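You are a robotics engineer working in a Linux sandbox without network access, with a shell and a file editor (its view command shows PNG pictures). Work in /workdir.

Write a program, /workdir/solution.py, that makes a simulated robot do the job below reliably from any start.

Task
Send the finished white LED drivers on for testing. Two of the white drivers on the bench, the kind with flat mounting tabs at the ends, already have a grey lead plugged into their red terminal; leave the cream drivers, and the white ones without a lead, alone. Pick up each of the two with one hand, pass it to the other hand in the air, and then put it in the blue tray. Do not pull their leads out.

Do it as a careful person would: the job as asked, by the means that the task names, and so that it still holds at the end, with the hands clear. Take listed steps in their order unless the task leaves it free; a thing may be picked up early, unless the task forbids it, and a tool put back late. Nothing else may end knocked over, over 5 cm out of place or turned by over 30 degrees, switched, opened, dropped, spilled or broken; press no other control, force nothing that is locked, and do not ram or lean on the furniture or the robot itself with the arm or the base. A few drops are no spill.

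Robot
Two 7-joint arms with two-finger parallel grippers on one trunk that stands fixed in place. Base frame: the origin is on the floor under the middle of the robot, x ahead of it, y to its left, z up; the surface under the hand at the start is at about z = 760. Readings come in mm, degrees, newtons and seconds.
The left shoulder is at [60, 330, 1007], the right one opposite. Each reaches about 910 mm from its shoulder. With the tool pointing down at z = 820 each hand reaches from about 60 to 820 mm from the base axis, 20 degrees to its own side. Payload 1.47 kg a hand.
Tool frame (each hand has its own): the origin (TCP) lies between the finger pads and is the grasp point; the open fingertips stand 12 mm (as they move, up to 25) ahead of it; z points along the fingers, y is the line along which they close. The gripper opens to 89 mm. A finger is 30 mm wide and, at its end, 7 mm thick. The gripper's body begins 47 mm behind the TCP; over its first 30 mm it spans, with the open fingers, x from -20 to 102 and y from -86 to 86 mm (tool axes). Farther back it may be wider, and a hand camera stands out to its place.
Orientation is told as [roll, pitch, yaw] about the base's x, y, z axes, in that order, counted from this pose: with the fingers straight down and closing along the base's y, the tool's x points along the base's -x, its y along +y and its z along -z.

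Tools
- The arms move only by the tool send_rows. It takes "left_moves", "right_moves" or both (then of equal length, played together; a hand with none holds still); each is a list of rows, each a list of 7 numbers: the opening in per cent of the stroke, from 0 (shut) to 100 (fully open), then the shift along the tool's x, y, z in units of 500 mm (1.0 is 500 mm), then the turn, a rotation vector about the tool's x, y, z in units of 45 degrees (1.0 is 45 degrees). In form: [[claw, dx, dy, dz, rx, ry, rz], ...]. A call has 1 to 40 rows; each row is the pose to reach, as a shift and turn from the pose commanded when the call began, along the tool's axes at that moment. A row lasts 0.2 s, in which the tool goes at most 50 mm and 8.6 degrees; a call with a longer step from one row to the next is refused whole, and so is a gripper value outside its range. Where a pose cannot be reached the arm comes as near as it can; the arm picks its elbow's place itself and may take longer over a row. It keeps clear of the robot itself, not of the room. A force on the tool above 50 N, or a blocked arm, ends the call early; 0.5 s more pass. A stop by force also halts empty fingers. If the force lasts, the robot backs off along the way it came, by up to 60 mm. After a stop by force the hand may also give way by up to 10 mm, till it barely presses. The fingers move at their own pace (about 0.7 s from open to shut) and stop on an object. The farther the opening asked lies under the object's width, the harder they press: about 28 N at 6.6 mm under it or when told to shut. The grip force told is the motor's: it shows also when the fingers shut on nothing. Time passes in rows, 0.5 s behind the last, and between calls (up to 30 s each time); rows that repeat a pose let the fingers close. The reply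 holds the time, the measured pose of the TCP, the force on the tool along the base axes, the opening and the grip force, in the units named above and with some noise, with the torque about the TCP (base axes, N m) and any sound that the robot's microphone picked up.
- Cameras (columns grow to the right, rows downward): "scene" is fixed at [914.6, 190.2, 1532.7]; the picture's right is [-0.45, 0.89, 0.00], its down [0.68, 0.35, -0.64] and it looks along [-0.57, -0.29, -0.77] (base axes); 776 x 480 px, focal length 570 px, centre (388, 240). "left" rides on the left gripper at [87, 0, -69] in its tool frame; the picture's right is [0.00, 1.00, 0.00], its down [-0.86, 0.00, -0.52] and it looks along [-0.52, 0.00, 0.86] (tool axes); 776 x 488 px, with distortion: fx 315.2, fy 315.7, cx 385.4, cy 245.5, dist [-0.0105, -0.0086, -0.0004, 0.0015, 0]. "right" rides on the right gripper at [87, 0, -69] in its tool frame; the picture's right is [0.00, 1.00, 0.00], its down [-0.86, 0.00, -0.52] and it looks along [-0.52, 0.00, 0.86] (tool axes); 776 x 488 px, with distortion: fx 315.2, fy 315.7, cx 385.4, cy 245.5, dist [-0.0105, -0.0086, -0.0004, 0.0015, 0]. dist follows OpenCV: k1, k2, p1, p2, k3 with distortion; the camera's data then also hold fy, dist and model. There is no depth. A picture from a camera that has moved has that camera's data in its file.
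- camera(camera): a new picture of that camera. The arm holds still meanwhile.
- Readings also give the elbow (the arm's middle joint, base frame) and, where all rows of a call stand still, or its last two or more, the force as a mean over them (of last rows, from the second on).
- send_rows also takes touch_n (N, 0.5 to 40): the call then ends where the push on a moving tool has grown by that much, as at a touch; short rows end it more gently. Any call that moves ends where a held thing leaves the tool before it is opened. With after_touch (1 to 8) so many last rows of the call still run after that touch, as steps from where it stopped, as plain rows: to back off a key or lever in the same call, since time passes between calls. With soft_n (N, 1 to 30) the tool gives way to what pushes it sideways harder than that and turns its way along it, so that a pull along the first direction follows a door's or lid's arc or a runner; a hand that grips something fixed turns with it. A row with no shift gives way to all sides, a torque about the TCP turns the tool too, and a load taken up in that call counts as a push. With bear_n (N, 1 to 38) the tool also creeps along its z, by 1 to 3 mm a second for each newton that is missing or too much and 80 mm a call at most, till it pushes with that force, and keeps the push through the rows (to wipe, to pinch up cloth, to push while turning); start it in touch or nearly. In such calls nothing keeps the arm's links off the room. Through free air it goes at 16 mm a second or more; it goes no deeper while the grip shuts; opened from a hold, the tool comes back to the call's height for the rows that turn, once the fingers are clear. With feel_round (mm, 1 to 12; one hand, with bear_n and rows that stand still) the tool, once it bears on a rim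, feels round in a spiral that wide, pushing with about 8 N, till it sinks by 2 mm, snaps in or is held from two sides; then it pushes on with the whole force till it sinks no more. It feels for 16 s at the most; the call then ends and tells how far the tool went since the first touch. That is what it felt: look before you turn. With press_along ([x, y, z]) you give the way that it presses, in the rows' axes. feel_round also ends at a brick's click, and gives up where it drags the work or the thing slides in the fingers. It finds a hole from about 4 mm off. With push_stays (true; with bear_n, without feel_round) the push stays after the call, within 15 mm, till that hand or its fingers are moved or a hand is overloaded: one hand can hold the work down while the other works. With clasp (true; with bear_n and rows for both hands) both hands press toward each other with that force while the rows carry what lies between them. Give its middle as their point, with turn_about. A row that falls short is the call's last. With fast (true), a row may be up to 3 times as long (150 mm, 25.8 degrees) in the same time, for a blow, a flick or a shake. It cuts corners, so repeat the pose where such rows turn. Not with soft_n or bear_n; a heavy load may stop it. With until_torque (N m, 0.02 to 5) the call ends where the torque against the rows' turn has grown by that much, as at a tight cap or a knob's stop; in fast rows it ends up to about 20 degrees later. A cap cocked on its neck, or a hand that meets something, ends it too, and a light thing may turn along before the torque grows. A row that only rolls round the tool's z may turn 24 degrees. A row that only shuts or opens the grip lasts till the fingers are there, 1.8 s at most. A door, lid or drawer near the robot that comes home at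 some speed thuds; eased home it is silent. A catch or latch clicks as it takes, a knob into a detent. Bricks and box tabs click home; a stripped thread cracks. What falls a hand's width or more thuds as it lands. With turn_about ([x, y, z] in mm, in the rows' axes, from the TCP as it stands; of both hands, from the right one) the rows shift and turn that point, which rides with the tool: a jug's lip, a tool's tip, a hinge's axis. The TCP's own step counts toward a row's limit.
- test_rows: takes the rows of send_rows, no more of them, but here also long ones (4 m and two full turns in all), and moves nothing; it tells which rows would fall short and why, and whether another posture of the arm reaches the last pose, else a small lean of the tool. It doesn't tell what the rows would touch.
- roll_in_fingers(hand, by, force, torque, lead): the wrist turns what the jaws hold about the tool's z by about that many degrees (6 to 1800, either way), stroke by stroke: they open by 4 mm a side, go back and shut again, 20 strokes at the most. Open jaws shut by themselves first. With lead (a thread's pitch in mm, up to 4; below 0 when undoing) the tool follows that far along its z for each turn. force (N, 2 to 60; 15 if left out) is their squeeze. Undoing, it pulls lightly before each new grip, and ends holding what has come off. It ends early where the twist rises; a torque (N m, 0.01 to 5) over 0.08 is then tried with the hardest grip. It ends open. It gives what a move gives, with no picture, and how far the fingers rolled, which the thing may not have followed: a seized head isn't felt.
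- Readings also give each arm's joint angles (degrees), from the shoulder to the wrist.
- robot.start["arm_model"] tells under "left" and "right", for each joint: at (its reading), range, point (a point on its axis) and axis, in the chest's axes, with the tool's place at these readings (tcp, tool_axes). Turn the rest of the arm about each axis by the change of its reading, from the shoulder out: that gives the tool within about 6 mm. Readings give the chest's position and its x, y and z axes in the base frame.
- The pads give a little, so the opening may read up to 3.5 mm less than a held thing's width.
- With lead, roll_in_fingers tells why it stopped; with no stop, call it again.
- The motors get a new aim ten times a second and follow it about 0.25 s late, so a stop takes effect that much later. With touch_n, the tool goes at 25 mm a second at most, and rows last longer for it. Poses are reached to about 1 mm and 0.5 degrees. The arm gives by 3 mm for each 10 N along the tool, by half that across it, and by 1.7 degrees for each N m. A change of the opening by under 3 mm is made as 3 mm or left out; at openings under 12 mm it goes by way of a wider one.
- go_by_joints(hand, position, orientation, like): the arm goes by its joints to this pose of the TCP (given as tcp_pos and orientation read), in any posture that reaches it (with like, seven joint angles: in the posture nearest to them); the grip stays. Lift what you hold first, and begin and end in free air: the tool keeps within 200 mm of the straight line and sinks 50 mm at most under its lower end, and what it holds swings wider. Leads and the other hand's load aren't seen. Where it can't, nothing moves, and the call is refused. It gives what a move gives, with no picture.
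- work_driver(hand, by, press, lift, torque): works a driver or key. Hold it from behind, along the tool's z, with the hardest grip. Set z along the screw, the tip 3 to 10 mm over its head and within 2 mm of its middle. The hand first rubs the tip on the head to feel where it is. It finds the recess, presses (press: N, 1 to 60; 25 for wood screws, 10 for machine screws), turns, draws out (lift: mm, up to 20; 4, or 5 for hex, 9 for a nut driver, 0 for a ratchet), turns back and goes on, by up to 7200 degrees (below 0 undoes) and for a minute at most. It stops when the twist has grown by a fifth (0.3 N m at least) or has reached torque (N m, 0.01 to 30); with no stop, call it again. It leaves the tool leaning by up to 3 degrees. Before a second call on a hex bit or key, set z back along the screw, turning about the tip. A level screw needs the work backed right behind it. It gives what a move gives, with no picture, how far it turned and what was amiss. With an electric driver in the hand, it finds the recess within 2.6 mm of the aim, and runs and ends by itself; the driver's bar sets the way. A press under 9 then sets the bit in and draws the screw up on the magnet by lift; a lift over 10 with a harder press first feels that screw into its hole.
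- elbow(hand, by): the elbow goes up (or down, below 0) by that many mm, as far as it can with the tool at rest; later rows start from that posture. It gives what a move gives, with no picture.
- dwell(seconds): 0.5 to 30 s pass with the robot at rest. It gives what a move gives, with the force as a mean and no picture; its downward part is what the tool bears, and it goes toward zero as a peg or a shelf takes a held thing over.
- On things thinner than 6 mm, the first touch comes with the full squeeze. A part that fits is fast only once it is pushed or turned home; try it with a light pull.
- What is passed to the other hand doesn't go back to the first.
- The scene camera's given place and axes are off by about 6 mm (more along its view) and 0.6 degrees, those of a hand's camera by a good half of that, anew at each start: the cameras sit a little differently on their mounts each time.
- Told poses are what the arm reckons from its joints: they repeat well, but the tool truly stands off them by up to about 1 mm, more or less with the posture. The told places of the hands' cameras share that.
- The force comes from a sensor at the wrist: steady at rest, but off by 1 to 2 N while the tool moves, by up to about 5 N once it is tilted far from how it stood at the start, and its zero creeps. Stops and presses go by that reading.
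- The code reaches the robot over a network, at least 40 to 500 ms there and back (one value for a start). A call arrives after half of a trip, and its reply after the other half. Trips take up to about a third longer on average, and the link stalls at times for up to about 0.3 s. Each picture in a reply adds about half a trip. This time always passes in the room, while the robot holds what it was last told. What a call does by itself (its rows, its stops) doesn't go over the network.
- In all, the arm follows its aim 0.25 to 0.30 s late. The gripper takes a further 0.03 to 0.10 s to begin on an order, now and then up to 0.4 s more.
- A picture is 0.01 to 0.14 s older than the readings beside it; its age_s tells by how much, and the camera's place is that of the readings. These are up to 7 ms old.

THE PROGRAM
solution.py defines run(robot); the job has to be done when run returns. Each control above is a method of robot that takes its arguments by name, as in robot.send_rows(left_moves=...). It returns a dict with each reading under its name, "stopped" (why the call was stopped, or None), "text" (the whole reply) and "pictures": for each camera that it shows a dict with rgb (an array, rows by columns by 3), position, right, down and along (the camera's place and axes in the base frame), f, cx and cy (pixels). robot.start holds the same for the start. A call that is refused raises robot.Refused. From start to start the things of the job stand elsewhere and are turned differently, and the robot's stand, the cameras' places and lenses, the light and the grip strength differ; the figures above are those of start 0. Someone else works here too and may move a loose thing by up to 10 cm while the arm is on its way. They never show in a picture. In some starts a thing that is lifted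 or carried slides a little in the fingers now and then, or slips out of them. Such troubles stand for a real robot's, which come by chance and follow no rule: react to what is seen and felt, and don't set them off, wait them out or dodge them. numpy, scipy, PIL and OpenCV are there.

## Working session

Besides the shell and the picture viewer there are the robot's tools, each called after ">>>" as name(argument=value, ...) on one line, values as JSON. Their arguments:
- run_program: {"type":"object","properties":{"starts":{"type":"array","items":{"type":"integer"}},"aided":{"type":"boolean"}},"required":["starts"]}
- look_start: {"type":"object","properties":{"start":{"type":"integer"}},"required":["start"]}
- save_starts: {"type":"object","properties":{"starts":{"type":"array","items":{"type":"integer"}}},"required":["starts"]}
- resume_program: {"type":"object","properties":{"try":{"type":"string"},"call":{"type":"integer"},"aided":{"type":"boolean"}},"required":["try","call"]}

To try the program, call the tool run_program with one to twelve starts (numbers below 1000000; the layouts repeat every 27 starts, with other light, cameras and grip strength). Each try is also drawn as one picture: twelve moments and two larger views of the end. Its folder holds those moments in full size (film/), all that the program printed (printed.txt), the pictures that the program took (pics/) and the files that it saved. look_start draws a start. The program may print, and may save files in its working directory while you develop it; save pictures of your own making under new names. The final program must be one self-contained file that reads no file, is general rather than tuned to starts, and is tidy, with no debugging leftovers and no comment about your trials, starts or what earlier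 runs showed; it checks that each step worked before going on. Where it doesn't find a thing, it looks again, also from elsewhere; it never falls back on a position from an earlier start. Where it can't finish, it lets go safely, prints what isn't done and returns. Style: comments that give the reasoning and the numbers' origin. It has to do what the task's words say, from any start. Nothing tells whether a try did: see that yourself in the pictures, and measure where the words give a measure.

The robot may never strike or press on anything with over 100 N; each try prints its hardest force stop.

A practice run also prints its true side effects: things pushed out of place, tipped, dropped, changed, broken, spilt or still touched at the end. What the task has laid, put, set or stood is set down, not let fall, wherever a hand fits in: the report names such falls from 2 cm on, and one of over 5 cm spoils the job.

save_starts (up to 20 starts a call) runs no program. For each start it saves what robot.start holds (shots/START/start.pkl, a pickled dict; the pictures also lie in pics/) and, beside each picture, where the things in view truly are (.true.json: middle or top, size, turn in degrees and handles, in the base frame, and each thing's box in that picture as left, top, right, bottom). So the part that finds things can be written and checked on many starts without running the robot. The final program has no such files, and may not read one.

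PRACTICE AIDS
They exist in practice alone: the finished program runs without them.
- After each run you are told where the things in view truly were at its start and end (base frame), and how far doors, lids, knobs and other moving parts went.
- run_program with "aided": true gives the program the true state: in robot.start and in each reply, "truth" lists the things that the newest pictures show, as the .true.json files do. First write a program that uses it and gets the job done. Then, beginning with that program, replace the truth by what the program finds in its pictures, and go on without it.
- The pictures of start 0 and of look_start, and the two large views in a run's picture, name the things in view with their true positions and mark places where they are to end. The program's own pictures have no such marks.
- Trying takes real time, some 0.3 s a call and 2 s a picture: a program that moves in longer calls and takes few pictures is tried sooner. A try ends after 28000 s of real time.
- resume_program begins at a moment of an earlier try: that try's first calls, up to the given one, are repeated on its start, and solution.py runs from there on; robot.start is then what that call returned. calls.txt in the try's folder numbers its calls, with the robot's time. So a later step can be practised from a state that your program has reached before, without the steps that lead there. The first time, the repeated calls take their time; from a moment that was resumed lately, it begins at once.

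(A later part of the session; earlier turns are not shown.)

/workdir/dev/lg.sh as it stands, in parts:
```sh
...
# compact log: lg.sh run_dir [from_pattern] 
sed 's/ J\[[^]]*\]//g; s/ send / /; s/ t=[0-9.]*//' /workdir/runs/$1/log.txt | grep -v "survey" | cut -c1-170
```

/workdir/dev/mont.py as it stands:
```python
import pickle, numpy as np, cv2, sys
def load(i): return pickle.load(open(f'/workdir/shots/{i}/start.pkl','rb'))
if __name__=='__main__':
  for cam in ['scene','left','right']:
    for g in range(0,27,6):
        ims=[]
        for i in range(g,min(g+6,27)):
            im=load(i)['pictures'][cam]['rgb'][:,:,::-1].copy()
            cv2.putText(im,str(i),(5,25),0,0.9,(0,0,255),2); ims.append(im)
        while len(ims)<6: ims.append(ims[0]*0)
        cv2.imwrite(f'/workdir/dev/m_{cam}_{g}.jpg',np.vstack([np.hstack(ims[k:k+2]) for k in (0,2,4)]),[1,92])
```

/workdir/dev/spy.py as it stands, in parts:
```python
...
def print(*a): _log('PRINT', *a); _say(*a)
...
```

View /workdir/runs/021_start15/film.png

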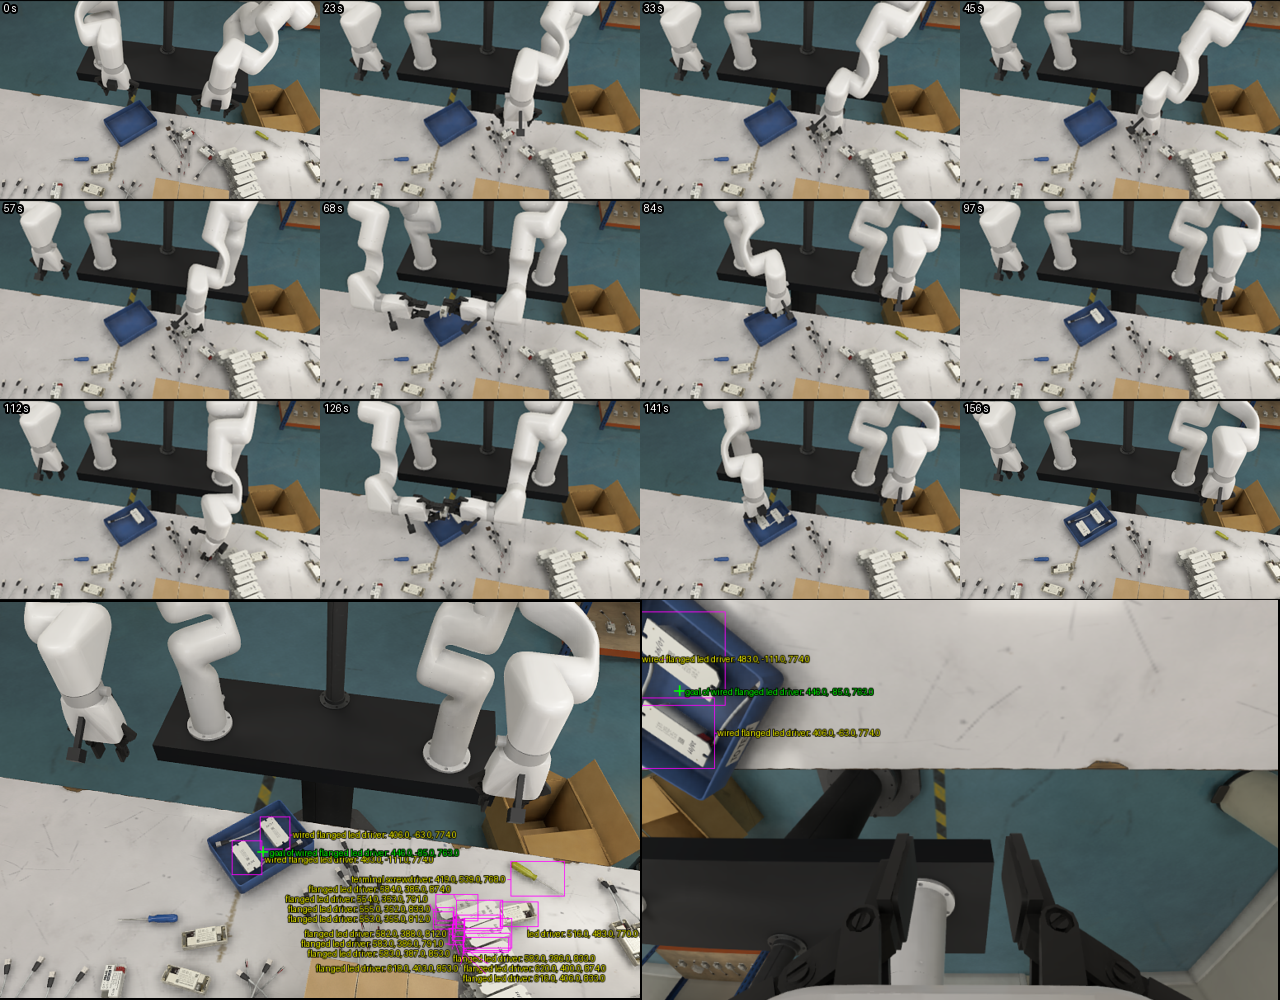

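>>> run_program(starts=[19,20,21,22,23,24,25,26,27,28])

```text
start 19: the program ran to its end; ended at 218 s after 117 calls; force stops 0; side effects: none; picture: runs/022_start19/film.png
truly, at the start (base frame, mm): wired flanged led driver middle [505.0, 77.0, 770.0], turned -137.0 degrees; tray wired top [471.0, -223.0, 763.0], turned -79.0 degrees; wired flanged led driver middle [582.0, 172.0, 770.0], turned 147.0 degrees; terminal release button middle [493.0, 103.0, 775.0], slid to -0.0 (shut 0.0, open 2.0); output lead middle [502.0, 116.0, 772.0], turned -137.0 degrees; lead cable middle [522.0, 145.0, 772.0], turned to 1.6 degrees (shut 0.0, open 75.0); TO TEST tray middle [471.0, -223.0, 780.0], turned -79.0 degrees; flanged led driver middle [605.0, 252.0, 833.0], turned 27.0 degrees; lead plug middle [551.0, 188.0, 766.0], turned to 0.4 degrees (shut 0.0, open 75.0); lead plug middle [542.0, 94.0, 764.0], turned to -0.9 degrees (shut 0.0, open 75.0); flanged led driver middle [634.0, 285.0, 874.0], turned 30.0 degrees; lead plug middle [512.0, 36.0, 769.0], turned to -1.4 degrees (shut 0.0, open 75.0); flanged led driver middle [603.0, 255.0, 812.0], turned 28.0 degrees; lead cable middle [498.0, 24.0, 762.0], turned to -0.6 degrees (shut 0.0, open 75.0); flanged led driver middle [633.0, 287.0, 853.0], turned 30.0 degrees; lead plug middle [503.0, 14.0, 766.0], turned to -0.2 degrees (shut 0.0, open 75.0)
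truly, at the end (base frame, mm): wired flanged led driver middle [459.0, -182.0, 774.0], turned 101.0 degrees; tray wired top [471.0, -223.0, 763.0], turned -79.0 degrees; wired flanged led driver middle [465.0, 105.0, 770.0], turned -45.0 degrees; terminal screwdriver middle [469.0, 439.0, 768.0], turned 60.0 degrees; lead plug middle [433.0, -300.0, 771.0], turned to -1.4 degrees (shut 0.0, open 75.0); lead cable middle [434.0, -247.0, 771.0], turned to -3.6 degrees (shut 0.0, open 75.0); flanged led driver middle [634.0, 285.0, 874.0], turned 30.0 degrees; output lead middle [435.0, -213.0, 773.0], turned 101.0 degrees; TO TEST tray middle [471.0, -223.0, 780.0], turned -79.0 degrees; lead plug middle [410.0, 206.0, 769.0], turned to -1.7 degrees (shut 0.0, open 75.0); flanged led driver middle [605.0, 252.0, 833.0], turned 27.0 degrees; flanged led driver middle [670.0, 300.0, 874.0], turned 30.0 degrees; lead cable middle [446.0, 167.0, 770.0], turned to -3.7 degrees (shut 0.0, open 75.0); output lead middle [470.0, 144.0, 771.0], turned -45.0 degrees; terminal release button middle [478.0, 130.0, 766.0], slid to -0.0 (shut 0.0, open 2.0); terminal screwdriver middle [710.0, -382.0, 768.0], turned -78.0 degrees
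truly, parts that move: terminal release button slides from 0 (shut) to 2 (open) mm: -0 at the start, -0 to -0 on the way, -0 at the end; lead cable turns from 0 (shut) to 75 (open) degrees: 1.6 at the start, 1.5 to 1.6 on the way, 1.5 at the end; lead plug turns from 0 (shut) to 75 (open) degrees: 0.4 at the start, 0.4 to 0.4 on the way, 0.4 at the end; lead plug turns from 0 (shut) to 75 (open) degrees: -0.9 at the start, -0.9 to 0.1 on the way, 0.1 at the end; lead plug turns from 0 (shut) to 75 (open) degrees: -1.4 at the start, -1.4 to -1.4 on the way, -1.4 at the end; lead cable turns from 0 (shut) to 75 (open) degrees: -0.6 at the start, -0.6 to -0.6 on the way, -0.6 at the end; lead plug turns from 0 (shut) to 75 (open) degrees: -0.2 at the start, -0.2 to -0.2 on the way, -0.2 at the end; lead cable turns from 0 (shut) to 75 (open) degrees: 1.6 at the start, -3.6 to 1.6 on the way, -3.6 at the end
Setback: the right arm did not get where it should (out of reach).
Setback: the right arm did not get where it should (out of reach).
Setback: the right arm did not get where it should (out of reach).
Setback: the right arm did not get where it should (out of reach).
Setback: the right arm did not get where it should (out of reach).
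Setback: the right arm did not get where it should (out of reach).
Setback: the right arm did not get where it should (out of reach).
Setback: the right arm did not get where it should (out of reach).
Setback: the right arm did not get where it should (out of reach).
Setback: the right arm did not get where it should (out of reach).
Setback: the right arm did not get where it should (out of reach).
Setback: the right arm did not get where it should (out of reach).
Not done: 1 of the two drivers not set down in the tray.

start 20: the program ran to its end; ended at 158 s after 90 calls; force stops 0; side effects: none; picture: runs/022_start20/film.png
truly, at the start (base frame, mm): wired flanged led driver middle [505.0, 177.0, 770.0], turned -137.0 degrees; tray wired top [461.0, -190.0, 763.0], turned -95.0 degrees; wired flanged led driver middle [582.0, 272.0, 770.0], turned 147.0 degrees; TO TEST tray middle [461.0, -190.0, 780.0], turned -95.0 degrees; terminal release button middle [493.0, 203.0, 775.0], slid to -0.0 (shut 0.0, open 2.0); output lead middle [502.0, 216.0, 772.0], turned -137.0 degrees; lead plug middle [596.0, 40.0, 765.0], turned to -0.8 degrees (shut 0.0, open 75.0); lead plug middle [512.0, 136.0, 769.0], turned to -1.4 degrees (shut 0.0, open 75.0); lead plug middle [451.0, 101.0, 764.0], turned to -0.7 degrees (shut 0.0, open 75.0); lead cable middle [522.0, 245.0, 772.0], turned to 1.6 degrees (shut 0.0, open 75.0); lead plug middle [503.0, 114.0, 766.0], turned to -0.2 degrees (shut 0.0, open 75.0); lead cable middle [498.0, 124.0, 762.0], turned to -0.6 degrees (shut 0.0, open 75.0); lead plug middle [542.0, 194.0, 764.0], turned to -0.9 degrees (shut 0.0, open 75.0); output lead middle [536.0, 138.0, 762.0], turned -68.0 degrees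; lead plug middle [532.0, 105.0, 768.0], turned to -0.5 degrees (shut 0.0, open 75.0); lead cable middle [549.0, 140.0, 765.0], turned to -0.2 degrees (shut 0.0, open 75.0)
truly, at the end (base frame, mm): wired flanged led driver middle [457.0, -145.0, 774.0], turned 85.0 degrees; tray wired top [461.0, -190.0, 763.0], turned -95.0 degrees; wired flanged led driver middle [463.0, -235.0, 774.0], turned -95.0 degrees; terminal screwdriver middle [469.0, 539.0, 768.0], turned 60.0 degrees; flanged led driver middle [634.0, 385.0, 874.0], turned 30.0 degrees; flanged led driver middle [605.0, 352.0, 833.0], turned 27.0 degrees; lead plug middle [399.0, -250.0, 772.0], turned to -1.2 degrees (shut 0.0, open 75.0); flanged led driver middle [633.0, 387.0, 853.0], turned 30.0 degrees; flanged led driver middle [603.0, 355.0, 812.0], turned 28.0 degrees; flanged led driver middle [633.0, 386.0, 833.0], turned 30.0 degrees; flanged led driver middle [604.0, 353.0, 791.0], turned 28.0 degrees; led driver middle [566.0, 483.0, 770.0], turned -157.0 degrees; flanged led driver middle [670.0, 400.0, 874.0], turned 30.0 degrees; flanged led driver middle [632.0, 388.0, 812.0], turned 31.0 degrees; terminal release button middle [491.0, -229.0, 770.0], slid to -0.0 (shut 0.0, open 2.0); lead cable middle [415.0, -200.0, 771.0], turned to -3.2 degrees (shut 0.0, open 75.0)
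truly, parts that move: terminal release button slides from 0 (shut) to 2 (open) mm: -0 at the start, -0 to -0 on the way, -0 at the end; lead plug turns from 0 (shut) to 75 (open) degrees: -0.8 at the start, -0.8 to -0.8 on the way, -0.8 at the end; lead plug turns from 0 (shut) to 75 (open) degrees: -1.4 at the start, -1.4 to -1.4 on the way, -1.4 at the end; lead plug turns from 0 (shut) to 75 (open) degrees: -0.7 at the start, -0.7 to -0.6 on the way, -0.6 at the end; lead cable turns from 0 (shut) to 75 (open) degrees: 1.6 at the start, 1.5 to 1.6 on the way, 1.5 at the end; lead plug turns from 0 (shut) to 75 (open) degrees: -0.2 at the start, -0.2 to -0.2 on the way, -0.2 at the end; lead cable turns from 0 (shut) to 75 (open) degrees: -0.6 at the start, -0.6 to -0.6 on the way, -0.6 at the end; lead plug turns from 0 (shut) to 75 (open) degrees: -0.9 at the start, -0.9 to 0.1 on the way, 0.1 at the end
Both drivers lie in the tray.

start 21: the program ran to its end; ended at 519 s after 220 calls; force stops 0; side effects: none; picture: runs/022_start21/film.png
truly, at the start (base frame, mm): wired flanged led driver middle [555.0, 177.0, 770.0], turned -137.0 degrees; tray wired top [567.0, -272.0, 763.0], turned -20.0 degrees; wired flanged led driver middle [632.0, 272.0, 770.0], turned 147.0 degrees; TO TEST tray middle [567.0, -272.0, 780.0], turned -20.0 degrees; lead plug middle [501.0, 101.0, 764.0], turned to -0.7 degrees (shut 0.0, open 75.0); terminal release button middle [543.0, 203.0, 775.0], slid to -0.0 (shut 0.0, open 2.0); terminal screwdriver middle [760.0, -282.0, 768.0], turned -78.0 degrees; lead plug middle [646.0, 40.0, 765.0], turned to -0.8 degrees (shut 0.0, open 75.0); lead plug middle [553.0, 114.0, 766.0], turned to -0.2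 degrees (shut 0.0, open 75.0); lead cable middle [548.0, 124.0, 762.0], turned to -0.6 degrees (shut 0.0, open 75.0); output lead middle [552.0, 216.0, 772.0], turned -137.0 degrees; lead plug middle [562.0, 136.0, 769.0], turned to -1.4 degrees (shut 0.0, open 75.0); lead plug middle [582.0, 105.0, 768.0], turned to -0.5 degrees (shut 0.0, open 75.0); led driver middle [780.0, -150.0, 770.0], turned 20.0 degrees; output lead middle [586.0, 138.0, 762.0], turned -68.0 degrees; lead cable middle [572.0, 245.0, 772.0], turned to 1.6 degrees (shut 0.0, open 75.0)
truly, at the end (base frame, mm): wired flanged led driver middle [522.0, -266.0, 774.0], turned 161.0 degrees; tray wired top [565.0, -277.0, 763.0], turned -19.0 degrees; wired flanged led driver middle [610.0, -282.0, 774.0], turned -19.0 degrees; terminal screwdriver middle [519.0, 539.0, 768.0], turned 60.0 degrees; output lead middle [535.0, -303.0, 773.0], turned 161.0 degrees; lead cable middle [565.0, -321.0, 771.0], turned to -3.7 degrees (shut 0.0, open 75.0); flanged led driver middle [655.0, 352.0, 833.0], turned 27.0 degrees; flanged led driver middle [684.0, 385.0, 874.0], turned 30.0 degrees; TO TEST tray middle [565.0, -277.0, 780.0], turned -19.0 degrees; lead plug middle [515.0, -215.0, 772.0], turned to -1.6 degrees (shut 0.0, open 75.0); lead plug middle [610.0, -349.0, 771.0], turned to -1.8 degrees (shut 0.0, open 75.0); flanged led driver middle [653.0, 355.0, 812.0], turned 28.0 degrees; flanged led driver middle [683.0, 387.0, 853.0], turned 30.0 degrees; led driver middle [616.0, 483.0, 770.0], turned -157.0 degrees; lead cable middle [565.0, -234.0, 774.0], turned to -3.8 degrees (shut 0.0, open 75.0); flanged led driver middle [683.0, 386.0, 833.0], turned 30.0 degrees
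truly, parts that move: lead plug turns from 0 (shut) to 75 (open) degrees: -0.7 at the start, -0.7 to -0.6 on the way, -0.6 at the end; terminal release button slides from 0 (shut) to 2 (open) mm: -0 at the start, -0 to -0 on the way, -0 at the end; lead plug turns from 0 (shut) to 75 (open) degrees: -0.8 at the start, -0.8 to -0.8 on the way, -0.8 at the end; lead plug turns from 0 (shut) to 75 (open) degrees: -0.2 at the start, -0.3 to -0.2 on the way, -0.3 at the end; lead cable turns from 0 (shut) to 75 (open) degrees: -0.6 at the start, -0.6 to -0.6 on the way, -0.6 at the end; lead plug turns from 0 (shut) to 75 (open) degrees: -1.4 at the start, -1.4 to -1.4 on the way, -1.4 at the end; lead plug turns from 0 (shut) to 75 (open) degrees: -0.5 at the start, -0.5 to -0.5 on the way, -0.5 at the end; lead cable turns from 0 (shut) to 75 (open) degrees: 1.6 at the start, 1.6 to 1.6 on the way, 1.6 at the end
Setback: the driver slipped out of the left hand.
Setback: the driver slipped out of the left hand.
Setback: the driver slipped out of the left hand.
Setback: the driver slipped out of the right hand.
Setback: the driver slipped out of the left hand.
Both drivers lie in the tray.

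start 22: the program ran to its end; ended at 204 s after 107 calls; force stops 0; side effects: none; picture: runs/022_start22/film.png
truly, at the start (base frame, mm): wired flanged led driver middle [505.0, 127.0, 770.0], turned -137.0 degrees; tray wired top [602.0, -156.0, 763.0], turned 90.0 degrees; wired flanged led driver middle [582.0, 222.0, 770.0], turned 147.0 degrees; terminal release button middle [493.0, 153.0, 775.0], slid to -0.0 (shut 0.0, open 2.0); output lead middle [502.0, 166.0, 772.0], turned -137.0 degrees; flanged led driver middle [605.0, 302.0, 833.0], turned 27.0 degrees; lead cable middle [522.0, 195.0, 772.0], turned to 1.6 degrees (shut 0.0, open 75.0); flanged led driver middle [634.0, 335.0, 874.0], turned 30.0 degrees; flanged led driver middle [633.0, 337.0, 853.0], turned 30.0 degrees; flanged led driver middle [603.0, 305.0, 812.0], turned 28.0 degrees; lead plug middle [551.0, 238.0, 766.0], turned to 0.4 degrees (shut 0.0, open 75.0); lead plug middle [542.0, 144.0, 764.0], turned to -0.9 degrees (shut 0.0, open 75.0); lead plug middle [512.0, 86.0, 769.0], turned to -1.4 degrees (shut 0.0, open 75.0); TO TEST tray middle [602.0, -156.0, 780.0], turned 90.0 degrees; flanged led driver middle [633.0, 336.0, 833.0], turned 30.0 degrees; lead cable middle [498.0, 74.0, 762.0], turned to -0.6 degrees (shut 0.0, open 75.0)
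truly, at the end (base frame, mm): wired flanged led driver middle [596.0, -111.0, 774.0], turned 91.0 degrees; tray wired top [602.0, -156.0, 763.0], turned 90.0 degrees; wired flanged led driver middle [608.0, -201.0, 774.0], turned -88.0 degrees; terminal screwdriver middle [469.0, 489.0, 768.0], turned 60.0 degrees; flanged led driver middle [634.0, 335.0, 874.0], turned 30.0 degrees; flanged led driver middle [605.0, 302.0, 833.0], turned 27.0 degrees; flanged led driver middle [633.0, 337.0, 853.0], turned 30.0 degrees; flanged led driver middle [603.0, 305.0, 812.0], turned 28.0 degrees; flanged led driver middle [633.0, 336.0, 833.0], turned 30.0 degrees; flanged led driver middle [670.0, 350.0, 874.0], turned 30.0 degrees; flanged led driver middle [632.0, 338.0, 812.0], turned 31.0 degrees; flanged led driver middle [604.0, 303.0, 791.0], turned 28.0 degrees; flanged led driver middle [668.0, 353.0, 853.0], turned 29.0 degrees; flanged led driver middle [666.0, 356.0, 833.0], turned 29.0 degrees; flanged led driver middle [633.0, 336.0, 791.0], turned 30.0 degrees; flanged led driver middle [605.0, 302.0, 770.0], turned 28.0 degrees
truly, parts that move: terminal release button slides from 0 (shut) to 2 (open) mm: -0 at the start, -0 to -0 on the way, -0 at the end; lead cable turns from 0 (shut) to 75 (open) degrees: 1.6 at the start, 1.6 to 1.6 on the way, 1.6 at the end; lead plug turns from 0 (shut) to 75 (open) degrees: 0.4 at the start, 0.4 to 0.4 on the way, 0.4 at the end; lead plug turns from 0 (shut) to 75 (open) degrees: -0.9 at the start, -0.9 to 0.1 on the way, 0.1 at the end; lead plug turns from 0 (shut) to 75 (open) degrees: -1.4 at the start, -1.4 to -1.4 on the way, -1.4 at the end; lead cable turns from 0 (shut) to 75 (open) degrees: -0.6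 at the start, -0.6 to -0.6 on the way, -0.6 at the end; lead cable turns from 0 (shut) to 75 (open) degrees: 1.6 at the start, -2.8 to 3.2 on the way, 3.2 at the end; lead plug turns from 0 (shut) to 75 (open) degrees: -0.9 at the start, -0.9 to -0.9 on the way, -0.9 at the end
Setback: the driver slipped out of the left hand.
Both drivers lie in the tray.

start 23: the program ran to its end; ended at 273 s after 148 calls; force stops 0; side effects: none; picture: runs/022_start23/film.png
truly, at the start (base frame, mm): wired flanged led driver middle [505.0, 77.0, 770.0], turned -137.0 degrees; tray wired top [473.0, -314.0, 763.0], turned -94.0 degrees; wired flanged led driver middle [582.0, 172.0, 770.0], turned 147.0 degrees; terminal release button middle [493.0, 103.0, 775.0], slid to -0.0 (shut 0.0, open 2.0); output lead middle [502.0, 116.0, 772.0], turned -137.0 degrees; lead plug middle [512.0, 36.0, 769.0], turned to -1.4 degrees (shut 0.0, open 75.0); TO TEST tray middle [473.0, -314.0, 780.0], turned -94.0 degrees; lead plug middle [503.0, 14.0, 766.0], turned to -0.2 degrees (shut 0.0, open 75.0); lead cable middle [498.0, 24.0, 762.0], turned to -0.6 degrees (shut 0.0, open 75.0); lead cable middle [522.0, 145.0, 772.0], turned to 1.6 degrees (shut 0.0, open 75.0); lead plug middle [451.0, 1.0, 764.0], turned to -0.7 degrees (shut 0.0, open 75.0); lead plug middle [542.0, 94.0, 764.0], turned to -0.9 degrees (shut 0.0, open 75.0); output lead middle [536.0, 38.0, 762.0], turned -68.0 degrees; lead plug middle [532.0, 5.0, 768.0], turned to -0.5 degrees (shut 0.0, open 75.0); lead cable middle [549.0, 40.0, 765.0], turned to -0.2 degrees (shut 0.0, open 75.0); lead cable middle [561.0, 55.0, 767.0], turned to -1.2 degrees (shut 0.0, open 75.0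)
truly, at the end (base frame, mm): wired flanged led driver middle [468.0, -268.0, 774.0], turned 85.0 degrees; tray wired top [473.0, -314.0, 763.0], turned -94.0 degrees; wired flanged led driver middle [463.0, -148.0, 770.0], turned -180.0 degrees; lead plug middle [410.0, -374.0, 772.0], turned to -1.2 degrees (shut 0.0, open 75.0); terminal screwdriver middle [469.0, 439.0, 768.0], turned 60.0 degrees; lead cable middle [426.0, -324.0, 771.0], turned to -3.3 degrees (shut 0.0, open 75.0); output lead middle [436.0, -291.0, 773.0], turned 85.0 degrees; TO TEST tray middle [473.0, -314.0, 780.0], turned -94.0 degrees; terminal release button middle [564.0, 408.0, 779.0], slid to -0.0 (shut 0.0, open 2.0); led driver middle [566.0, 383.0, 770.0], turned -157.0 degrees; flanged led driver middle [634.0, 285.0, 874.0], turned 30.0 degrees; flanged led driver middle [633.0, 287.0, 853.0], turned 30.0 degrees; flanged led driver middle [605.0, 252.0, 833.0], turned 27.0 degrees; flanged led driver middle [633.0, 286.0, 833.0], turned 30.0 degrees; flanged led driver middle [603.0, 255.0, 812.0], turned 28.0 degrees; flanged led driver middle [670.0, 300.0, 874.0], turned 30.0 degrees
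truly, parts that move: terminal release button slides from 0 (shut) to 2 (open) mm: -0 at the start, -0 to -0 on the way, -0 at the end; lead plug turns from 0 (shut) to 75 (open) degrees: -1.4 at the start, -1.4 to -1.4 on the way, -1.4 at the end; lead plug turns from 0 (shut) to 75 (open) degrees: -0.2 at the start, -0.2 to -0.2 on the way, -0.2 at the end; lead cable turns from 0 (shut) to 75 (open) degrees: -0.6 at the start, -0.6 to -0.6 on the way, -0.6 at the end; lead cable turns from 0 (shut) to 75 (open) degrees: 1.6 at the start, 1.5 to 1.6 on the way, 1.5 at the end; lead plug turns from 0 (shut) to 75 (open) degrees: -0.7 at the start, -0.7 to -0.6 on the way, -0.6 at the end; lead plug turns from 0 (shut) to 75 (open) degrees: -0.9 at the start, -0.9 to -0.9 on the way, -0.9 at the end; lead plug turns from 0 (shut) to 75 (open) degrees: -0.5 at the start, -0.5 to -0.5 on the way, -0.5 at the end
Setback: the right arm did not get where it should (out of reach).
Setback: the right arm did not get where it should (out of reach).
Setback: the right arm did not get where it should (out of reach).
Setback: the right arm did not get where it should (out of reach).
Setback: the right arm did not get where it should (out of reach).
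Setback: the right arm did not get where it should (out of reach).
Setback: the right arm did not get where it should (out of reach).
Setback: the right arm did not get where it should (out of reach).
Setback: the right arm did not get where it should (out of reach).
Setback: the right arm did not get where it should (out of reach).
Setback: the right arm did not get where it should (out of reach).
Setback: the right arm did not get where it should (out of reach).
Not done: 1 of the two drivers not set down in the tray.

start 24: the program ran to its end; ended at 164 s after 90 calls; force stops 0; side effects: none; picture: runs/022_start24/film.png
truly, at the start (base frame, mm): wired flanged led driver middle [505.0, 177.0, 770.0], turned -137.0 degrees; tray wired top [498.0, -64.0, 763.0], turned -103.0 degrees; wired flanged led driver middle [582.0, 272.0, 770.0], turned 147.0 degrees; TO TEST tray middle [498.0, -64.0, 780.0], turned -103.0 degrees; flanged led driver middle [634.0, 385.0, 874.0], turned 30.0 degrees; flanged led driver middle [605.0, 352.0, 833.0], turned 27.0 degrees; terminal release button middle [493.0, 203.0, 775.0], slid to -0.0 (shut 0.0, open 2.0); output lead middle [502.0, 216.0, 772.0], turned -137.0 degrees; lead cable middle [522.0, 245.0, 772.0], turned to 1.6 degrees (shut 0.0, open 75.0); flanged led driver middle [633.0, 387.0, 853.0], turned 30.0 degrees; lead plug middle [596.0, 40.0, 765.0], turned to -0.8 degrees (shut 0.0, open 75.0); lead plug middle [451.0, 101.0, 764.0], turned to -0.7 degrees (shut 0.0, open 75.0); flanged led driver middle [603.0, 355.0, 812.0], turned 28.0 degrees; lead plug middle [551.0, 288.0, 766.0], turned to 0.4 degrees (shut 0.0, open 75.0); lead plug middle [542.0, 194.0, 764.0],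 turned to -0.9 degrees (shut 0.0, open 75.0); lead plug middle [512.0, 136.0, 769.0], turned to -1.4 degrees (shut 0.0, open 75.0)
truly, at the end (base frame, mm): wired flanged led driver middle [503.0, -18.0, 774.0], turned 77.0 degrees; tray wired top [498.0, -64.0, 763.0], turned -103.0 degrees; wired flanged led driver middle [495.0, -108.0, 775.0], turned -103.0 degrees; terminal screwdriver middle [469.0, 539.0, 768.0], turned 60.0 degrees; flanged led driver middle [634.0, 385.0, 874.0], turned 30.0 degrees; flanged led driver middle [605.0, 352.0, 833.0], turned 27.0 degrees; flanged led driver middle [633.0, 387.0, 853.0], turned 30.0 degrees; flanged led driver middle [603.0, 355.0, 812.0], turned 28.0 degrees; flanged led driver middle [633.0, 386.0, 833.0], turned 30.0 degrees; flanged led driver middle [604.0, 353.0, 791.0], turned 28.0 degrees; led driver middle [566.0, 483.0, 770.0], turned -157.0 degrees; terminal release button middle [564.0, 508.0, 779.0], slid to -0.0 (shut 0.0, open 2.0); flanged led driver middle [670.0, 400.0, 874.0], turned 30.0 degrees; flanged led driver middle [632.0, 388.0, 812.0], turned 31.0 degrees; flanged led driver middle [668.0, 403.0, 853.0], turned 29.0 degrees; flanged led driver middle [605.0, 352.0, 770.0], turned 28.0 degrees
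truly, parts that move: terminal release button slides from 0 (shut) to 2 (open) mm: -0 at the start, -0 to -0 on the way, -0 at the end; lead cable turns from 0 (shut) to 75 (open) degrees: 1.6 at the start, -2.9 to 3.3 on the way, 3.3 at the end; lead plug turns from 0 (shut) to 75 (open) degrees: -0.8 at the start, -0.8 to -0.8 on the way, -0.8 at the end; lead plug turns from 0 (shut) to 75 (open) degrees: -0.7 at the start, -0.7 to -0.6 on the way, -0.6 at the end; lead plug turns from 0 (shut) to 75 (open) degrees: 0.4 at the start, 0.4 to 0.4 on the way, 0.4 at the end; lead plug turns from 0 (shut) to 75 (open) degrees: -0.9 at the start, -0.9 to 0.1 on the way, 0.1 at the end; lead plug turns from 0 (shut) to 75 (open) degrees: -1.4 at the start, -1.4 to -1.4 on the way, -1.4 at the end; lead cable turns from 0 (shut) to 75 (open) degrees: 1.6 at the start, 1.5 to 1.6 on the way, 1.5 at the end
Both drivers lie in the tray.

start 25: the program ran to its end; ended at 165 s after 90 calls; force stops 0; side effects: none; picture: runs/022_start25/film.png
truly, at the start (base frame, mm): wired flanged led driver middle [505.0, 177.0, 770.0], turned -137.0 degrees; tray wired top [564.0, -83.0, 763.0], turned -161.0 degrees; wired flanged led driver middle [582.0, 272.0, 770.0], turned 147.0 degrees; flanged led driver middle [634.0, 385.0, 874.0], turned 30.0 degrees; flanged led driver middle [605.0, 352.0, 833.0], turned 27.0 degrees; flanged led driver middle [633.0, 387.0, 853.0], turned 30.0 degrees; flanged led driver middle [603.0, 355.0, 812.0], turned 28.0 degrees; flanged led driver middle [633.0, 386.0, 833.0], turned 30.0 degrees; flanged led driver middle [670.0, 400.0, 874.0], turned 30.0 degrees; flanged led driver middle [604.0, 353.0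, 791.0], turned 28.0 degrees; lead cable middle [522.0, 245.0, 772.0], turned to 1.6 degrees (shut 0.0, open 75.0); lead plug middle [551.0, 288.0, 766.0], turned to 0.4 degrees (shut 0.0, open 75.0); flanged led driver middle [632.0, 388.0, 812.0], turned 31.0 degrees; TO TEST tray middle [564.0, -83.0, 780.0], turned -161.0 degrees; flanged led driver middle [668.0, 403.0, 853.0], turned 29.0 degrees; output lead middle [502.0, 216.0, 772.0], turned -137.0 degrees
truly, at the end (base frame, mm): wired flanged led driver middle [605.0, -63.0, 774.0], turned 19.0 degrees; tray wired top [564.0, -83.0, 763.0], turned -161.0 degrees; wired flanged led driver middle [525.0, -103.0, 774.0], turned -161.0 degrees; terminal screwdriver middle [469.0, 539.0, 768.0], turned 60.0 degrees; flanged led driver middle [634.0, 385.0, 874.0], turned 30.0 degrees; flanged led driver middle [605.0, 352.0, 833.0], turned 27.0 degrees; flanged led driver middle [633.0, 387.0, 853.0], turned 30.0 degrees; flanged led driver middle [603.0, 355.0, 812.0], turned 28.0 degrees; flanged led driver middle [633.0, 386.0, 833.0], turned 30.0 degrees; flanged led driver middle [604.0, 353.0, 791.0], turned 28.0 degrees; led driver middle [566.0, 483.0, 770.0], turned -157.0 degrees; flanged led driver middle [670.0, 400.0, 874.0], turned 30.0 degrees; flanged led driver middle [632.0, 388.0, 812.0], turned 31.0 degrees; flanged led driver middle [668.0, 403.0, 853.0], turned 29.0 degrees; flanged led driver middle [605.0, 352.0, 770.0], turned 28.0 degrees; flanged led driver middle [633.0, 386.0, 791.0], turned 30.0 degrees
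truly, parts that move: lead cable turns from 0 (shut) to 75 (open) degrees: 1.6 at the start, -2.9 to 3.2 on the way, 3.2 at the end; lead plug turns from 0 (shut) to 75 (open) degrees: 0.4 at the start, -0.9 to 1.1 on the way, 1.1 at the end; terminal release button slides from 0 (shut) to 2 (open) mm: -0 at the start, -0 to -0 on the way, -0 at the end; lead cable turns from 0 (shut) to 75 (open) degrees: 1.6 at the start, 1.5 to 1.6 on the way, 1.5 at the end; lead plug turns from 0 (shut) to 75 (open) degrees: 0.4 at the start, 0.4 to 0.4 on the way, 0.4 at the end; lead plug turns from 0 (shut) to 75 (open) degrees: -0.9 at the start, -0.9 to 0.1 on the way, 0.1 at the end; lead cable turns from 0 (shut) to 75 (open) degrees: -1.2 at the start, -1.2 to -1.2 on the way, -1.2 at the end; lead plug turns from 0 (shut) to 75 (open) degrees: -1.4 at the start, -1.4 to -1.4 on the way, -1.4 at the end
Both drivers lie in the tray.

start 26: the program ran to its end; ended at 157 s after 88 calls; force stops 0; side effects: none; picture: runs/022_start26/film.png
truly, at the start (base frame, mm): wired flanged led driver middle [555.0, 77.0, 770.0], turned -137.0 degrees; tray wired top [562.0, -188.0, 763.0], turned -153.0 degrees; wired flanged led driver middle [632.0, 172.0, 770.0], turned 147.0 degrees; TO TEST tray middle [562.0, -188.0, 780.0], turned -153.0 degrees; terminal release button middle [543.0, 103.0, 775.0], slid to -0.0 (shut 0.0, open 2.0); output lead middle [552.0, 116.0, 772.0], turned -137.0 degrees; lead cable middle [572.0, 145.0, 772.0], turned to 1.6 degrees (shut 0.0, open 75.0); lead plug middle [562.0, 36.0, 769.0], turned to -1.4 degrees (shut 0.0, open 75.0); lead plug middle [501.0, 1.0, 764.0], turned to -0.7 degrees (shut 0.0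, open 75.0); lead plug middle [592.0, 94.0, 764.0], turned to -0.9 degrees (shut 0.0, open 75.0); flanged led driver middle [655.0, 252.0, 833.0], turned 27.0 degrees; lead cable middle [548.0, 24.0, 762.0], turned to -0.6 degrees (shut 0.0, open 75.0); lead plug middle [601.0, 188.0, 766.0], turned to 0.4 degrees (shut 0.0, open 75.0); lead plug middle [553.0, 14.0, 766.0], turned to -0.2 degrees (shut 0.0, open 75.0); output lead middle [586.0, 38.0, 762.0], turned -68.0 degrees; flanged led driver middle [684.0, 285.0, 874.0], turned 30.0 degrees
truly, at the end (base frame, mm): wired flanged led driver middle [597.0, -161.0, 774.0], turned 26.0 degrees; tray wired top [562.0, -188.0, 763.0], turned -153.0 degrees; wired flanged led driver middle [525.0, -213.0, 774.0], turned -154.0 degrees; terminal release button middle [545.0, -233.0, 770.0], slid to -0.0 (shut 0.0, open 2.0); output lead middle [561.0, -230.0, 775.0], turned -154.0 degrees; flanged led driver middle [684.0, 285.0, 874.0], turned 30.0 degrees; lead plug middle [476.0, -167.0, 772.0], turned to -1.3 degrees (shut 0.0, open 75.0); flanged led driver middle [655.0, 252.0, 833.0], turned 27.0 degrees; lead cable middle [591.0, -215.0, 774.0], turned to -3.7 degrees (shut 0.0, open 75.0); TO TEST tray middle [562.0, -188.0, 780.0], turned -153.0 degrees; flanged led driver middle [720.0, 300.0, 874.0], turned 30.0 degrees; lead cable middle [528.0, -154.0, 771.0], turned to -3.4 degrees (shut 0.0, open 75.0); output lead middle [561.0, -146.0, 773.0], turned 26.0 degrees; lead plug middle [639.0, -194.0, 772.0], turned to -1.7 degrees (shut 0.0, open 75.0); terminal screwdriver middle [760.0, -382.0, 768.0], turned -78.0 degrees; lead plug middle [591.0, 94.0, 764.0], turned to 0.1 degrees (shut 0.0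, open 75.0)
truly, parts that move: terminal release button slides from 0 (shut) to 2 (open) mm: -0 at the start, -0 to -0 on the way, -0 at the end; lead cable turns from 0 (shut) to 75 (open) degrees: 1.6 at the start, 1.5 to 1.6 on the way, 1.5 at the end; lead plug turns from 0 (shut) to 75 (open) degrees: -1.4 at the start, -1.4 to -1.4 on the way, -1.4 at the end; lead plug turns from 0 (shut) to 75 (open) degrees: -0.7 at the start, -0.7 to -0.7 on the way, -0.7 at the end; lead plug turns from 0 (shut) to 75 (open) degrees: -0.9 at the start, -0.9 to -0.9 on the way, -0.9 at the end; lead cable turns from 0 (shut) to 75 (open) degrees: -0.6 at the start, -0.6 to -0.6 on the way, -0.6 at the end; lead plug turns from 0 (shut) to 75 (open) degrees: 0.4 at the start, 0.4 to 0.4 on the way, 0.4 at the end; lead plug turns from 0 (shut) to 75 (open) degrees: -0.2 at the start, -0.2 to -0.2 on the way, -0.2 at the end
Both drivers lie in the tray.

start 27: the program ran to its end; ended at 168 s after 88 calls; force stops 0; side effects: none; picture: runs/022_start27/film.png
truly, at the start (base frame, mm): wired flanged led driver middle [505.0, 77.0, 770.0], turned -137.0 degrees; tray wired top [508.0, -264.0, 763.0], turned -5.0 degrees; wired flanged led driver middle [582.0, 172.0, 770.0], turned 147.0 degrees; terminal release button middle [493.0, 103.0, 775.0], slid to -0.0 (shut 0.0, open 2.0); output lead middle [502.0, 116.0, 772.0], turned -137.0 degrees; lead cable middle [522.0, 145.0, 772.0], turned to 1.6 degrees (shut 0.0, open 75.0); TO TEST tray middle [508.0, -264.0, 780.0], turned -5.0 degrees; flanged led driver middle [605.0, 252.0, 833.0], turned 27.0 degrees; lead plug middle [551.0, 188.0, 766.0], turned to 0.4 degrees (shut 0.0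, open 75.0); lead plug middle [542.0, 94.0, 764.0], turned to -0.9 degrees (shut 0.0, open 75.0); lead plug middle [512.0, 36.0, 769.0], turned to -1.4 degrees (shut 0.0, open 75.0); flanged led driver middle [603.0, 255.0, 812.0], turned 28.0 degrees; flanged led driver middle [634.0, 285.0, 874.0], turned 30.0 degrees; lead cable middle [498.0, 24.0, 762.0], turned to -0.6 degrees (shut 0.0, open 75.0); lead plug middle [503.0, 14.0, 766.0], turned to -0.2 degrees (shut 0.0, open 75.0); lead plug middle [451.0, 1.0, 764.0], turned to -0.7 degrees (shut 0.0, open 75.0)
truly, at the end (base frame, mm): wired flanged led driver middle [464.0, -267.0, 774.0], turned 175.0 degrees; tray wired top [508.0, -264.0, 763.0], turned -5.0 degrees; wired flanged led driver middle [551.0, -263.0, 775.0], turned -5.0 degrees; terminal screwdriver middle [469.0, 439.0, 768.0], turned 60.0 degrees; output lead middle [486.0, -299.0, 773.0], turned 175.0 degrees; lead cable middle [519.0, -310.0, 771.0], turned to -3.7 degrees (shut 0.0, open 75.0); lead plug middle [445.0, -221.0, 791.0], turned to 3.5 degrees (shut 0.0, open 75.0); led driver middle [566.0, 383.0, 770.0], turned -157.0 degrees; flanged led driver middle [634.0, 285.0, 874.0], turned 30.0 degrees; TO TEST tray middle [508.0, -264.0, 780.0], turned -5.0 degrees; lead plug middle [569.0, -326.0, 771.0], turned to -1.6 degrees (shut 0.0, open 75.0); flanged led driver middle [633.0, 287.0, 853.0], turned 30.0 degrees; lead cable middle [496.0, -228.0, 778.0], turned to 8.1 degrees (shut 0.0, open 75.0); lead plug middle [455.0, 585.0, 769.0], turned to 0.6 degrees (shut 0.0, open 75.0); flanged led driver middle [605.0, 252.0, 833.0], turned 27.0 degrees; flanged led driver middle [633.0, 286.0, 833.0], turned 30.0 degrees
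truly, parts that move: terminal release button slides from 0 (shut) to 2 (open) mm: -0 at the start, -0 to -0 on the way, -0 at the end; lead cable turns from 0 (shut) to 75 (open) degrees: 1.6 at the start, 1.6 to 1.6 on the way, 1.6 at the end; lead plug turns from 0 (shut) to 75 (open) degrees: 0.4 at the start, 0.4 to 0.4 on the way, 0.4 at the end; lead plug turns from 0 (shut) to 75 (open) degrees: -0.9 at the start, -0.9 to 0.1 on the way, 0.1 at the end; lead plug turns from 0 (shut) to 75 (open) degrees: -1.4 at the start, -1.4 to -1.4 on the way, -1.4 at the end; lead cable turns from 0 (shut) to 75 (open) degrees: -0.6 at the start, -0.6 to -0.6 on the way, -0.6 at the end; lead plug turns from 0 (shut) to 75 (open) degrees: -0.2 at the start, -0.2 to -0.2 on the way, -0.2 at the end; lead plug turns from 0 (shut) to 75 (open) degrees: -0.7 at the start, -0.7 to -0.6 on the way, -0.6 at the end
Both drivers lie in the tray.

start 28: the program ran to its end; ended at 163 s after 90 calls; force stops 0; side effects: none; picture: runs/022_start28/film.png
truly, at the start (base frame, mm): wired flanged led driver middle [555.0, 127.0, 770.0], turned -137.0 degrees; tray wired top [566.0, -143.0, 763.0], turned -94.0 degrees; wired flanged led driver middle [632.0, 222.0, 770.0], turned 147.0 degrees; TO TEST tray middle [566.0, -143.0, 780.0], turned -94.0 degrees; lead plug middle [501.0, 51.0, 764.0], turned to -0.7 degrees (shut 0.0, open 75.0); terminal release button middle [543.0, 153.0, 775.0], slid to -0.0 (shut 0.0, open 2.0); output lead middle [552.0, 166.0, 772.0], turned -137.0 degrees; lead cable middle [572.0, 195.0, 772.0], turned to 1.6 degrees (shut 0.0, open 75.0); lead plug middle [553.0, 64.0, 766.0], turned to -0.2 degrees (shut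 0.0, open 75.0); lead plug middle [582.0, 55.0, 768.0], turned to -0.5 degrees (shut 0.0, open 75.0); flanged led driver middle [655.0, 302.0, 833.0], turned 27.0 degrees; lead plug middle [646.0, -10.0, 765.0], turned to -0.8 degrees (shut 0.0, open 75.0); lead cable middle [548.0, 74.0, 762.0], turned to -0.6 degrees (shut 0.0, open 75.0); lead plug middle [601.0, 238.0, 766.0], turned to 0.4 degrees (shut 0.0, open 75.0); flanged led driver middle [684.0, 335.0, 874.0], turned 30.0 degrees; lead plug middle [562.0, 86.0, 769.0], turned to -1.4 degrees (shut 0.0, open 75.0)
truly, at the end (base frame, mm): wired flanged led driver middle [563.0, -99.0, 774.0], turned 86.0 degrees; tray wired top [566.0, -143.0, 763.0], turned -94.0 degrees; wired flanged led driver middle [571.0, -189.0, 774.0], turned -94.0 degrees; terminal screwdriver middle [519.0, 489.0, 768.0], turned 60.0 degrees; flanged led driver middle [684.0, 335.0, 874.0], turned 30.0 degrees; lead plug middle [506.0, -206.0, 772.0], turned to -1.1 degrees (shut 0.0, open 75.0); led driver middle [616.0, 433.0, 770.0], turned -157.0 degrees; flanged led driver middle [655.0, 302.0, 833.0], turned 27.0 degrees; flanged led driver middle [683.0, 337.0, 853.0], turned 30.0 degrees; flanged led driver middle [653.0, 305.0, 812.0], turned 28.0 degrees; flanged led driver middle [683.0, 336.0, 833.0], turned 30.0 degrees; flanged led driver middle [654.0, 303.0, 791.0], turned 28.0 degrees; flanged led driver middle [655.0, 302.0, 770.0], turned 28.0 degrees; lead cable middle [521.0, -155.0, 771.0], turned to -3.1 degrees (shut 0.0, open 75.0); terminal release button middle [599.0, -182.0, 770.0], slid to -0.0 (shut 0.0, open 2.0); output lead middle [531.0, -122.0, 773.0], turned 86.0 degrees
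truly, parts that move: lead plug turns from 0 (shut) to 75 (open) degrees: -0.7 at the start, -0.7 to -0.7 on the way, -0.7 at the end; terminal release button slides from 0 (shut) to 2 (open) mm: -0 at the start, -0 to -0 on the way, -0 at the end; lead cable turns from 0 (shut) to 75 (open) degrees: 1.6 at the start, 1.5 to 1.6 on the way, 1.5 at the end; lead plug turns from 0 (shut) to 75 (open) degrees: -0.2 at the start, -0.2 to -0.2 on the way, -0.2 at the end; lead plug turns from 0 (shut) to 75 (open) degrees: -0.5 at the start, -0.5 to -0.5 on the way, -0.5 at the end; lead plug turns from 0 (shut) to 75 (open) degrees: -0.8 at the start, -0.8 to -0.8 on the way, -0.8 at the end; lead cable turns from 0 (shut) to 75 (open) degrees: -0.6 at the start, -0.6 to -0.6 on the way, -0.6 at the end; lead plug turns from 0 (shut) to 75 (open) degrees: 0.4 at the start, 0.4 to 0.4 on the way, 0.4 at the end
Both drivers lie in the tray.
```

```bash
cd /workdir; for s in 19 23; do grep -v "seen\|survey" runs/022_start$s/log.txt | sed 's/ send / /; s/ t=[0-9.]*//' | awk '/^#7[2-9] |^#8[0-4] /' | cut -c1-210; echo; done; python3 -c "
import pickle;s=pickle.load(open('shots/0/start.pkl','rb'));m=s['arm_model']['right'];print(m.keys() if hasattr(m,'keys') else m); print([j['range'] for j in m['joints']] if 'joints' in m else '')"
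```

```text
#72 hand_over>grip r[576.2,-93.9,980][-90,1,-180] w36.8 F[0,-1,1] J[129,-45,-119,112,63,61,-42] 
#73 hand_over>grip l[542.9,-59.9,980.7][90,0,180] w54.8 F[-1,-1,1] J[8,26,11,113,101,74,-51] 
#74 hand_over l[542.8,41,980.6][90,0,-180] w54.8 F[-1,-0,0] J[0,22,6,118,93,84,-51] 
#75 hand_over l[399.5,399.3,999.8][0,-0,-180] w54.8 F[0,0,-0] J[-13,-25,1,135,0,69,-12] r[543.1,-180.1,980.6][0,0,180] w36.8 F[0,0,-0] J[147,-10,-126,106,-8,67,23] 
#76 place>view_tray r[504.5,-203.7,964.2][-0,0,-77] w36.8 F[0,-0,0] J[131,2,-116,118,2,62,-89] 
#77 place>view_tray r[473,-222.5,950][0,0,8] w36.8 F[0,0,0] J[175,7,-161,127,2,59,-175] 
#78 pic 20_r place>view_tray
#79 place r[470,-226.4,941.3][-0,0,8] w36.8 F[0,0,-0] J[174,7,-161,129,2,58,-175] 
#80 place r[468.3,-228.9,934.7][-0,-0,8] w36.8 F[0,0,-0] J[174,7,-160,130,2,56,-175] 
#81 place>view_tray>rise r[468.3,-228.5,949.5][-1,0,8] w36.8 F[0,-0,-0] J[173,8,-160,128,2,59,-175] 
#82 place>view_tray r[468.2,-228.4,949.3][-1,0,8] w36.8 F[0,-0,-0] J[173,8,-160,128,2,59,-175] 
#83 place>view_tray r[468.2,-228.4,949.3][-1,0,8] w36.8 F[0,-0,0] J[173,8,-160,128,2,59,-175] 
#84 place>view_tray r[468.2,-228.4,949.3][-1,0,8] w36.8 F[0,0,-0] J[173,8,-160,128,2,59,-175] 

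#72 hand_over>grip r[576,-91.4,979.7][-90,-0,180] w36.3 F[1,0,0] J[121,-61,-104,115,45,47,-33] 
#73 hand_over>grip l[543.5,-60.3,979.5][90,-0,180] w54.9 F[0,0,0] J[-8,29,30,112,95,66,-52] 
#74 hand_over l[543.2,40,979.2][90,-0,-180] w54.9 F[0,-0,0] J[-17,25,26,118,88,77,-51] 
#75 hand_over l[399.2,399.9,1000.2][-0,0,-180] w54.9 F[0,-0,0] J[-34,-27,19,136,9,69,-20] r[544.4,-180.6,980.1][0,-0,-180] w36.3 F[0,-0,-0] J[142,-12,-120,106,-11,67,25] 
#76 place>view_tray r[506.5,-252.9,963.7][-0,0,-84] w36.3 F[1,0,-0] J[126,5,-118,120,6,62,-90] 
#77 place>view_tray r[474.2,-313.8,949.6][0,0,-4] w36.3 F[0,0,-0] J[172,9,-170,130,1,59,-175] 
#78 pic 20_r place>view_tray
#79 place r[465.7,-331.4,907.7][-1,0,-5] w36.3 F[1,0,-0] J[175,7,-175,135,0,52,-175] 
#80 place r[461.4,-337.7,887.2][-1,0,-5] w36.3 F[1,0,-0] J[173,6,-174,138,0,48,-175] 
#81 place>view_tray>rise r[461.8,-337.4,950.6][-1,0,-5] w36.3 F[1,0,-0] J[170,11,-171,132,0,59,-176] 
#82 place>view_tray r[471.6,-315.1,950.3][0,0,-4] w36.3 F[1,0,-0] J[175,9,-173,130,1,59,-175] 
#83 pic 21_r place>view_tray
#84 place r[466.1,-326.4,917.8][-0,0,-4] w36.3 F[1,0,-0] J[173,8,-172,134,0,54,-175] 

dict_keys(['at', 'range', 'point', 'axis', 'slides', 'tcp', 'tool_axes'])
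```

```bash
cd /workdir; cat dev/kin.py | head -60; python3 dev/ev.py 022_start21 | cut -c1-700; python3 dev/ev.py 022_start22 | cut -c1-500
```

```text
import numpy as np
A=np.load('/workdir/dev/tex.npz'); S=8
def m(X,x0,x1,y0,y1,ox,oy): return X[int((30-y1-oy)*S):int((30-y0-oy)*S),int((52+x0+ox)*S):int((52+x1+ox)*S)].mean().round(2)
for r in [(-1.4,20.3,4.3,9.1),(0.2,18.8,10.4,15.3),(22.5,28.7,5.9,12.8),(-15.7,-6.8,10.2,13.7),(-15.8,-7.6,3.9,7.1),(-14.7,15.3,-2.6,-.4),(-8.3,15.3,-5.9,-3.4),(-6.8,15.3,-8.8,-6.7),(-10.5,15.3,-11.6,-9.5),(-18,15.4,-15.5,-13.5),(-28.8,-15.8,-10.6,-6.5)]: print(r,m(A['A'],*r,-.1,-.55))
for r in [(-24,-18,-9,10),(-12,-5.4,-2.6,4.6),(-3,20,-4,5.5)]: print(r,m(A['B'],*r,1.4,1.7))
from mont import load
print([ (i,load(i)['left_tcp_pos'],load(i)['right_tcp_pos']) for i in range(0,27,3)])
08_l:Lt3m9l19e- 09_l:Lt4m86l13e- #19touch 10_l:Lt3m91l17e- #23slide #24touch #25slide 11_l:Lt4m9l17e- 12_l:Lt4m87l16e- #34gripw35.5 #41hand_over #42hand_over #52set_down 16_r:Pt1m92l47e- 17_l:Lt2m92l19e- 18_l:Lt1m86l26e- #65gripw35.5 
#67 driver slipped out of the left hand. 22_l:Lt7m89l27e- 23_l:Lt8m87l16e- #85gripw37.2 
#86 driver slipped out of the left hand. 27_l:Lt6m9l3e- 28_l:Lt8m87l17e- #103gripw36.7 
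#106 driver slipped out of the left hand. 32_r:Lt3m89l21e- #122slide #123touch #124slide 33_r:Lt3m88l22e- 34_r:Lt2m86l19e- #133gripw35.5 
#134 driver slipped out of the right hand. 38_r:Lt3m89l18e- #147slide #148touch #149slide 39_r:Lt3m88l2e- 40_r:Lt1m86l2e- #158gripw35.5 #166set_down 42_l:Lt3m92l2e- 43_l:Lt2m89l33e- #177gripw35.5 
#178 driver slipped out of the left hand. 47_l:Lt3m92l27e- 48_l:Lt3m89l27e- #197gripw36.7 #204hand_over #205hand_over #215set_down 52_r:Pt6m82l64e- 52_r:Pt1m91l41e- 
#220 Both drivers lie in the tray.
08_l:Lt4m91l16e- 09_l:Lt3m85l1e- #19touch 10_l:Lt3m91l17e- #23slide #24touch #25slide 11_l:Lt3m92l15e- 12_l:Lt2m87l1e- #34gripw35.5 #41hand_over #42hand_over #52set_down 16_r:Pt1m93l46e- 17_l:Lt2m92l2e- 18_l:Lt2m87l19e- #65gripw35.5 
#66 driver slipped out of the left hand. 22_l:Lt2m92l2e- 23_l:Lt3m85l23e- #82gripw35.5 #89hand_over #90hand_over #101set_down 27_r:Pt5m86l62e- 27_r:Pt1m91l28e- 
#107 Both drivers lie in the tray.
```

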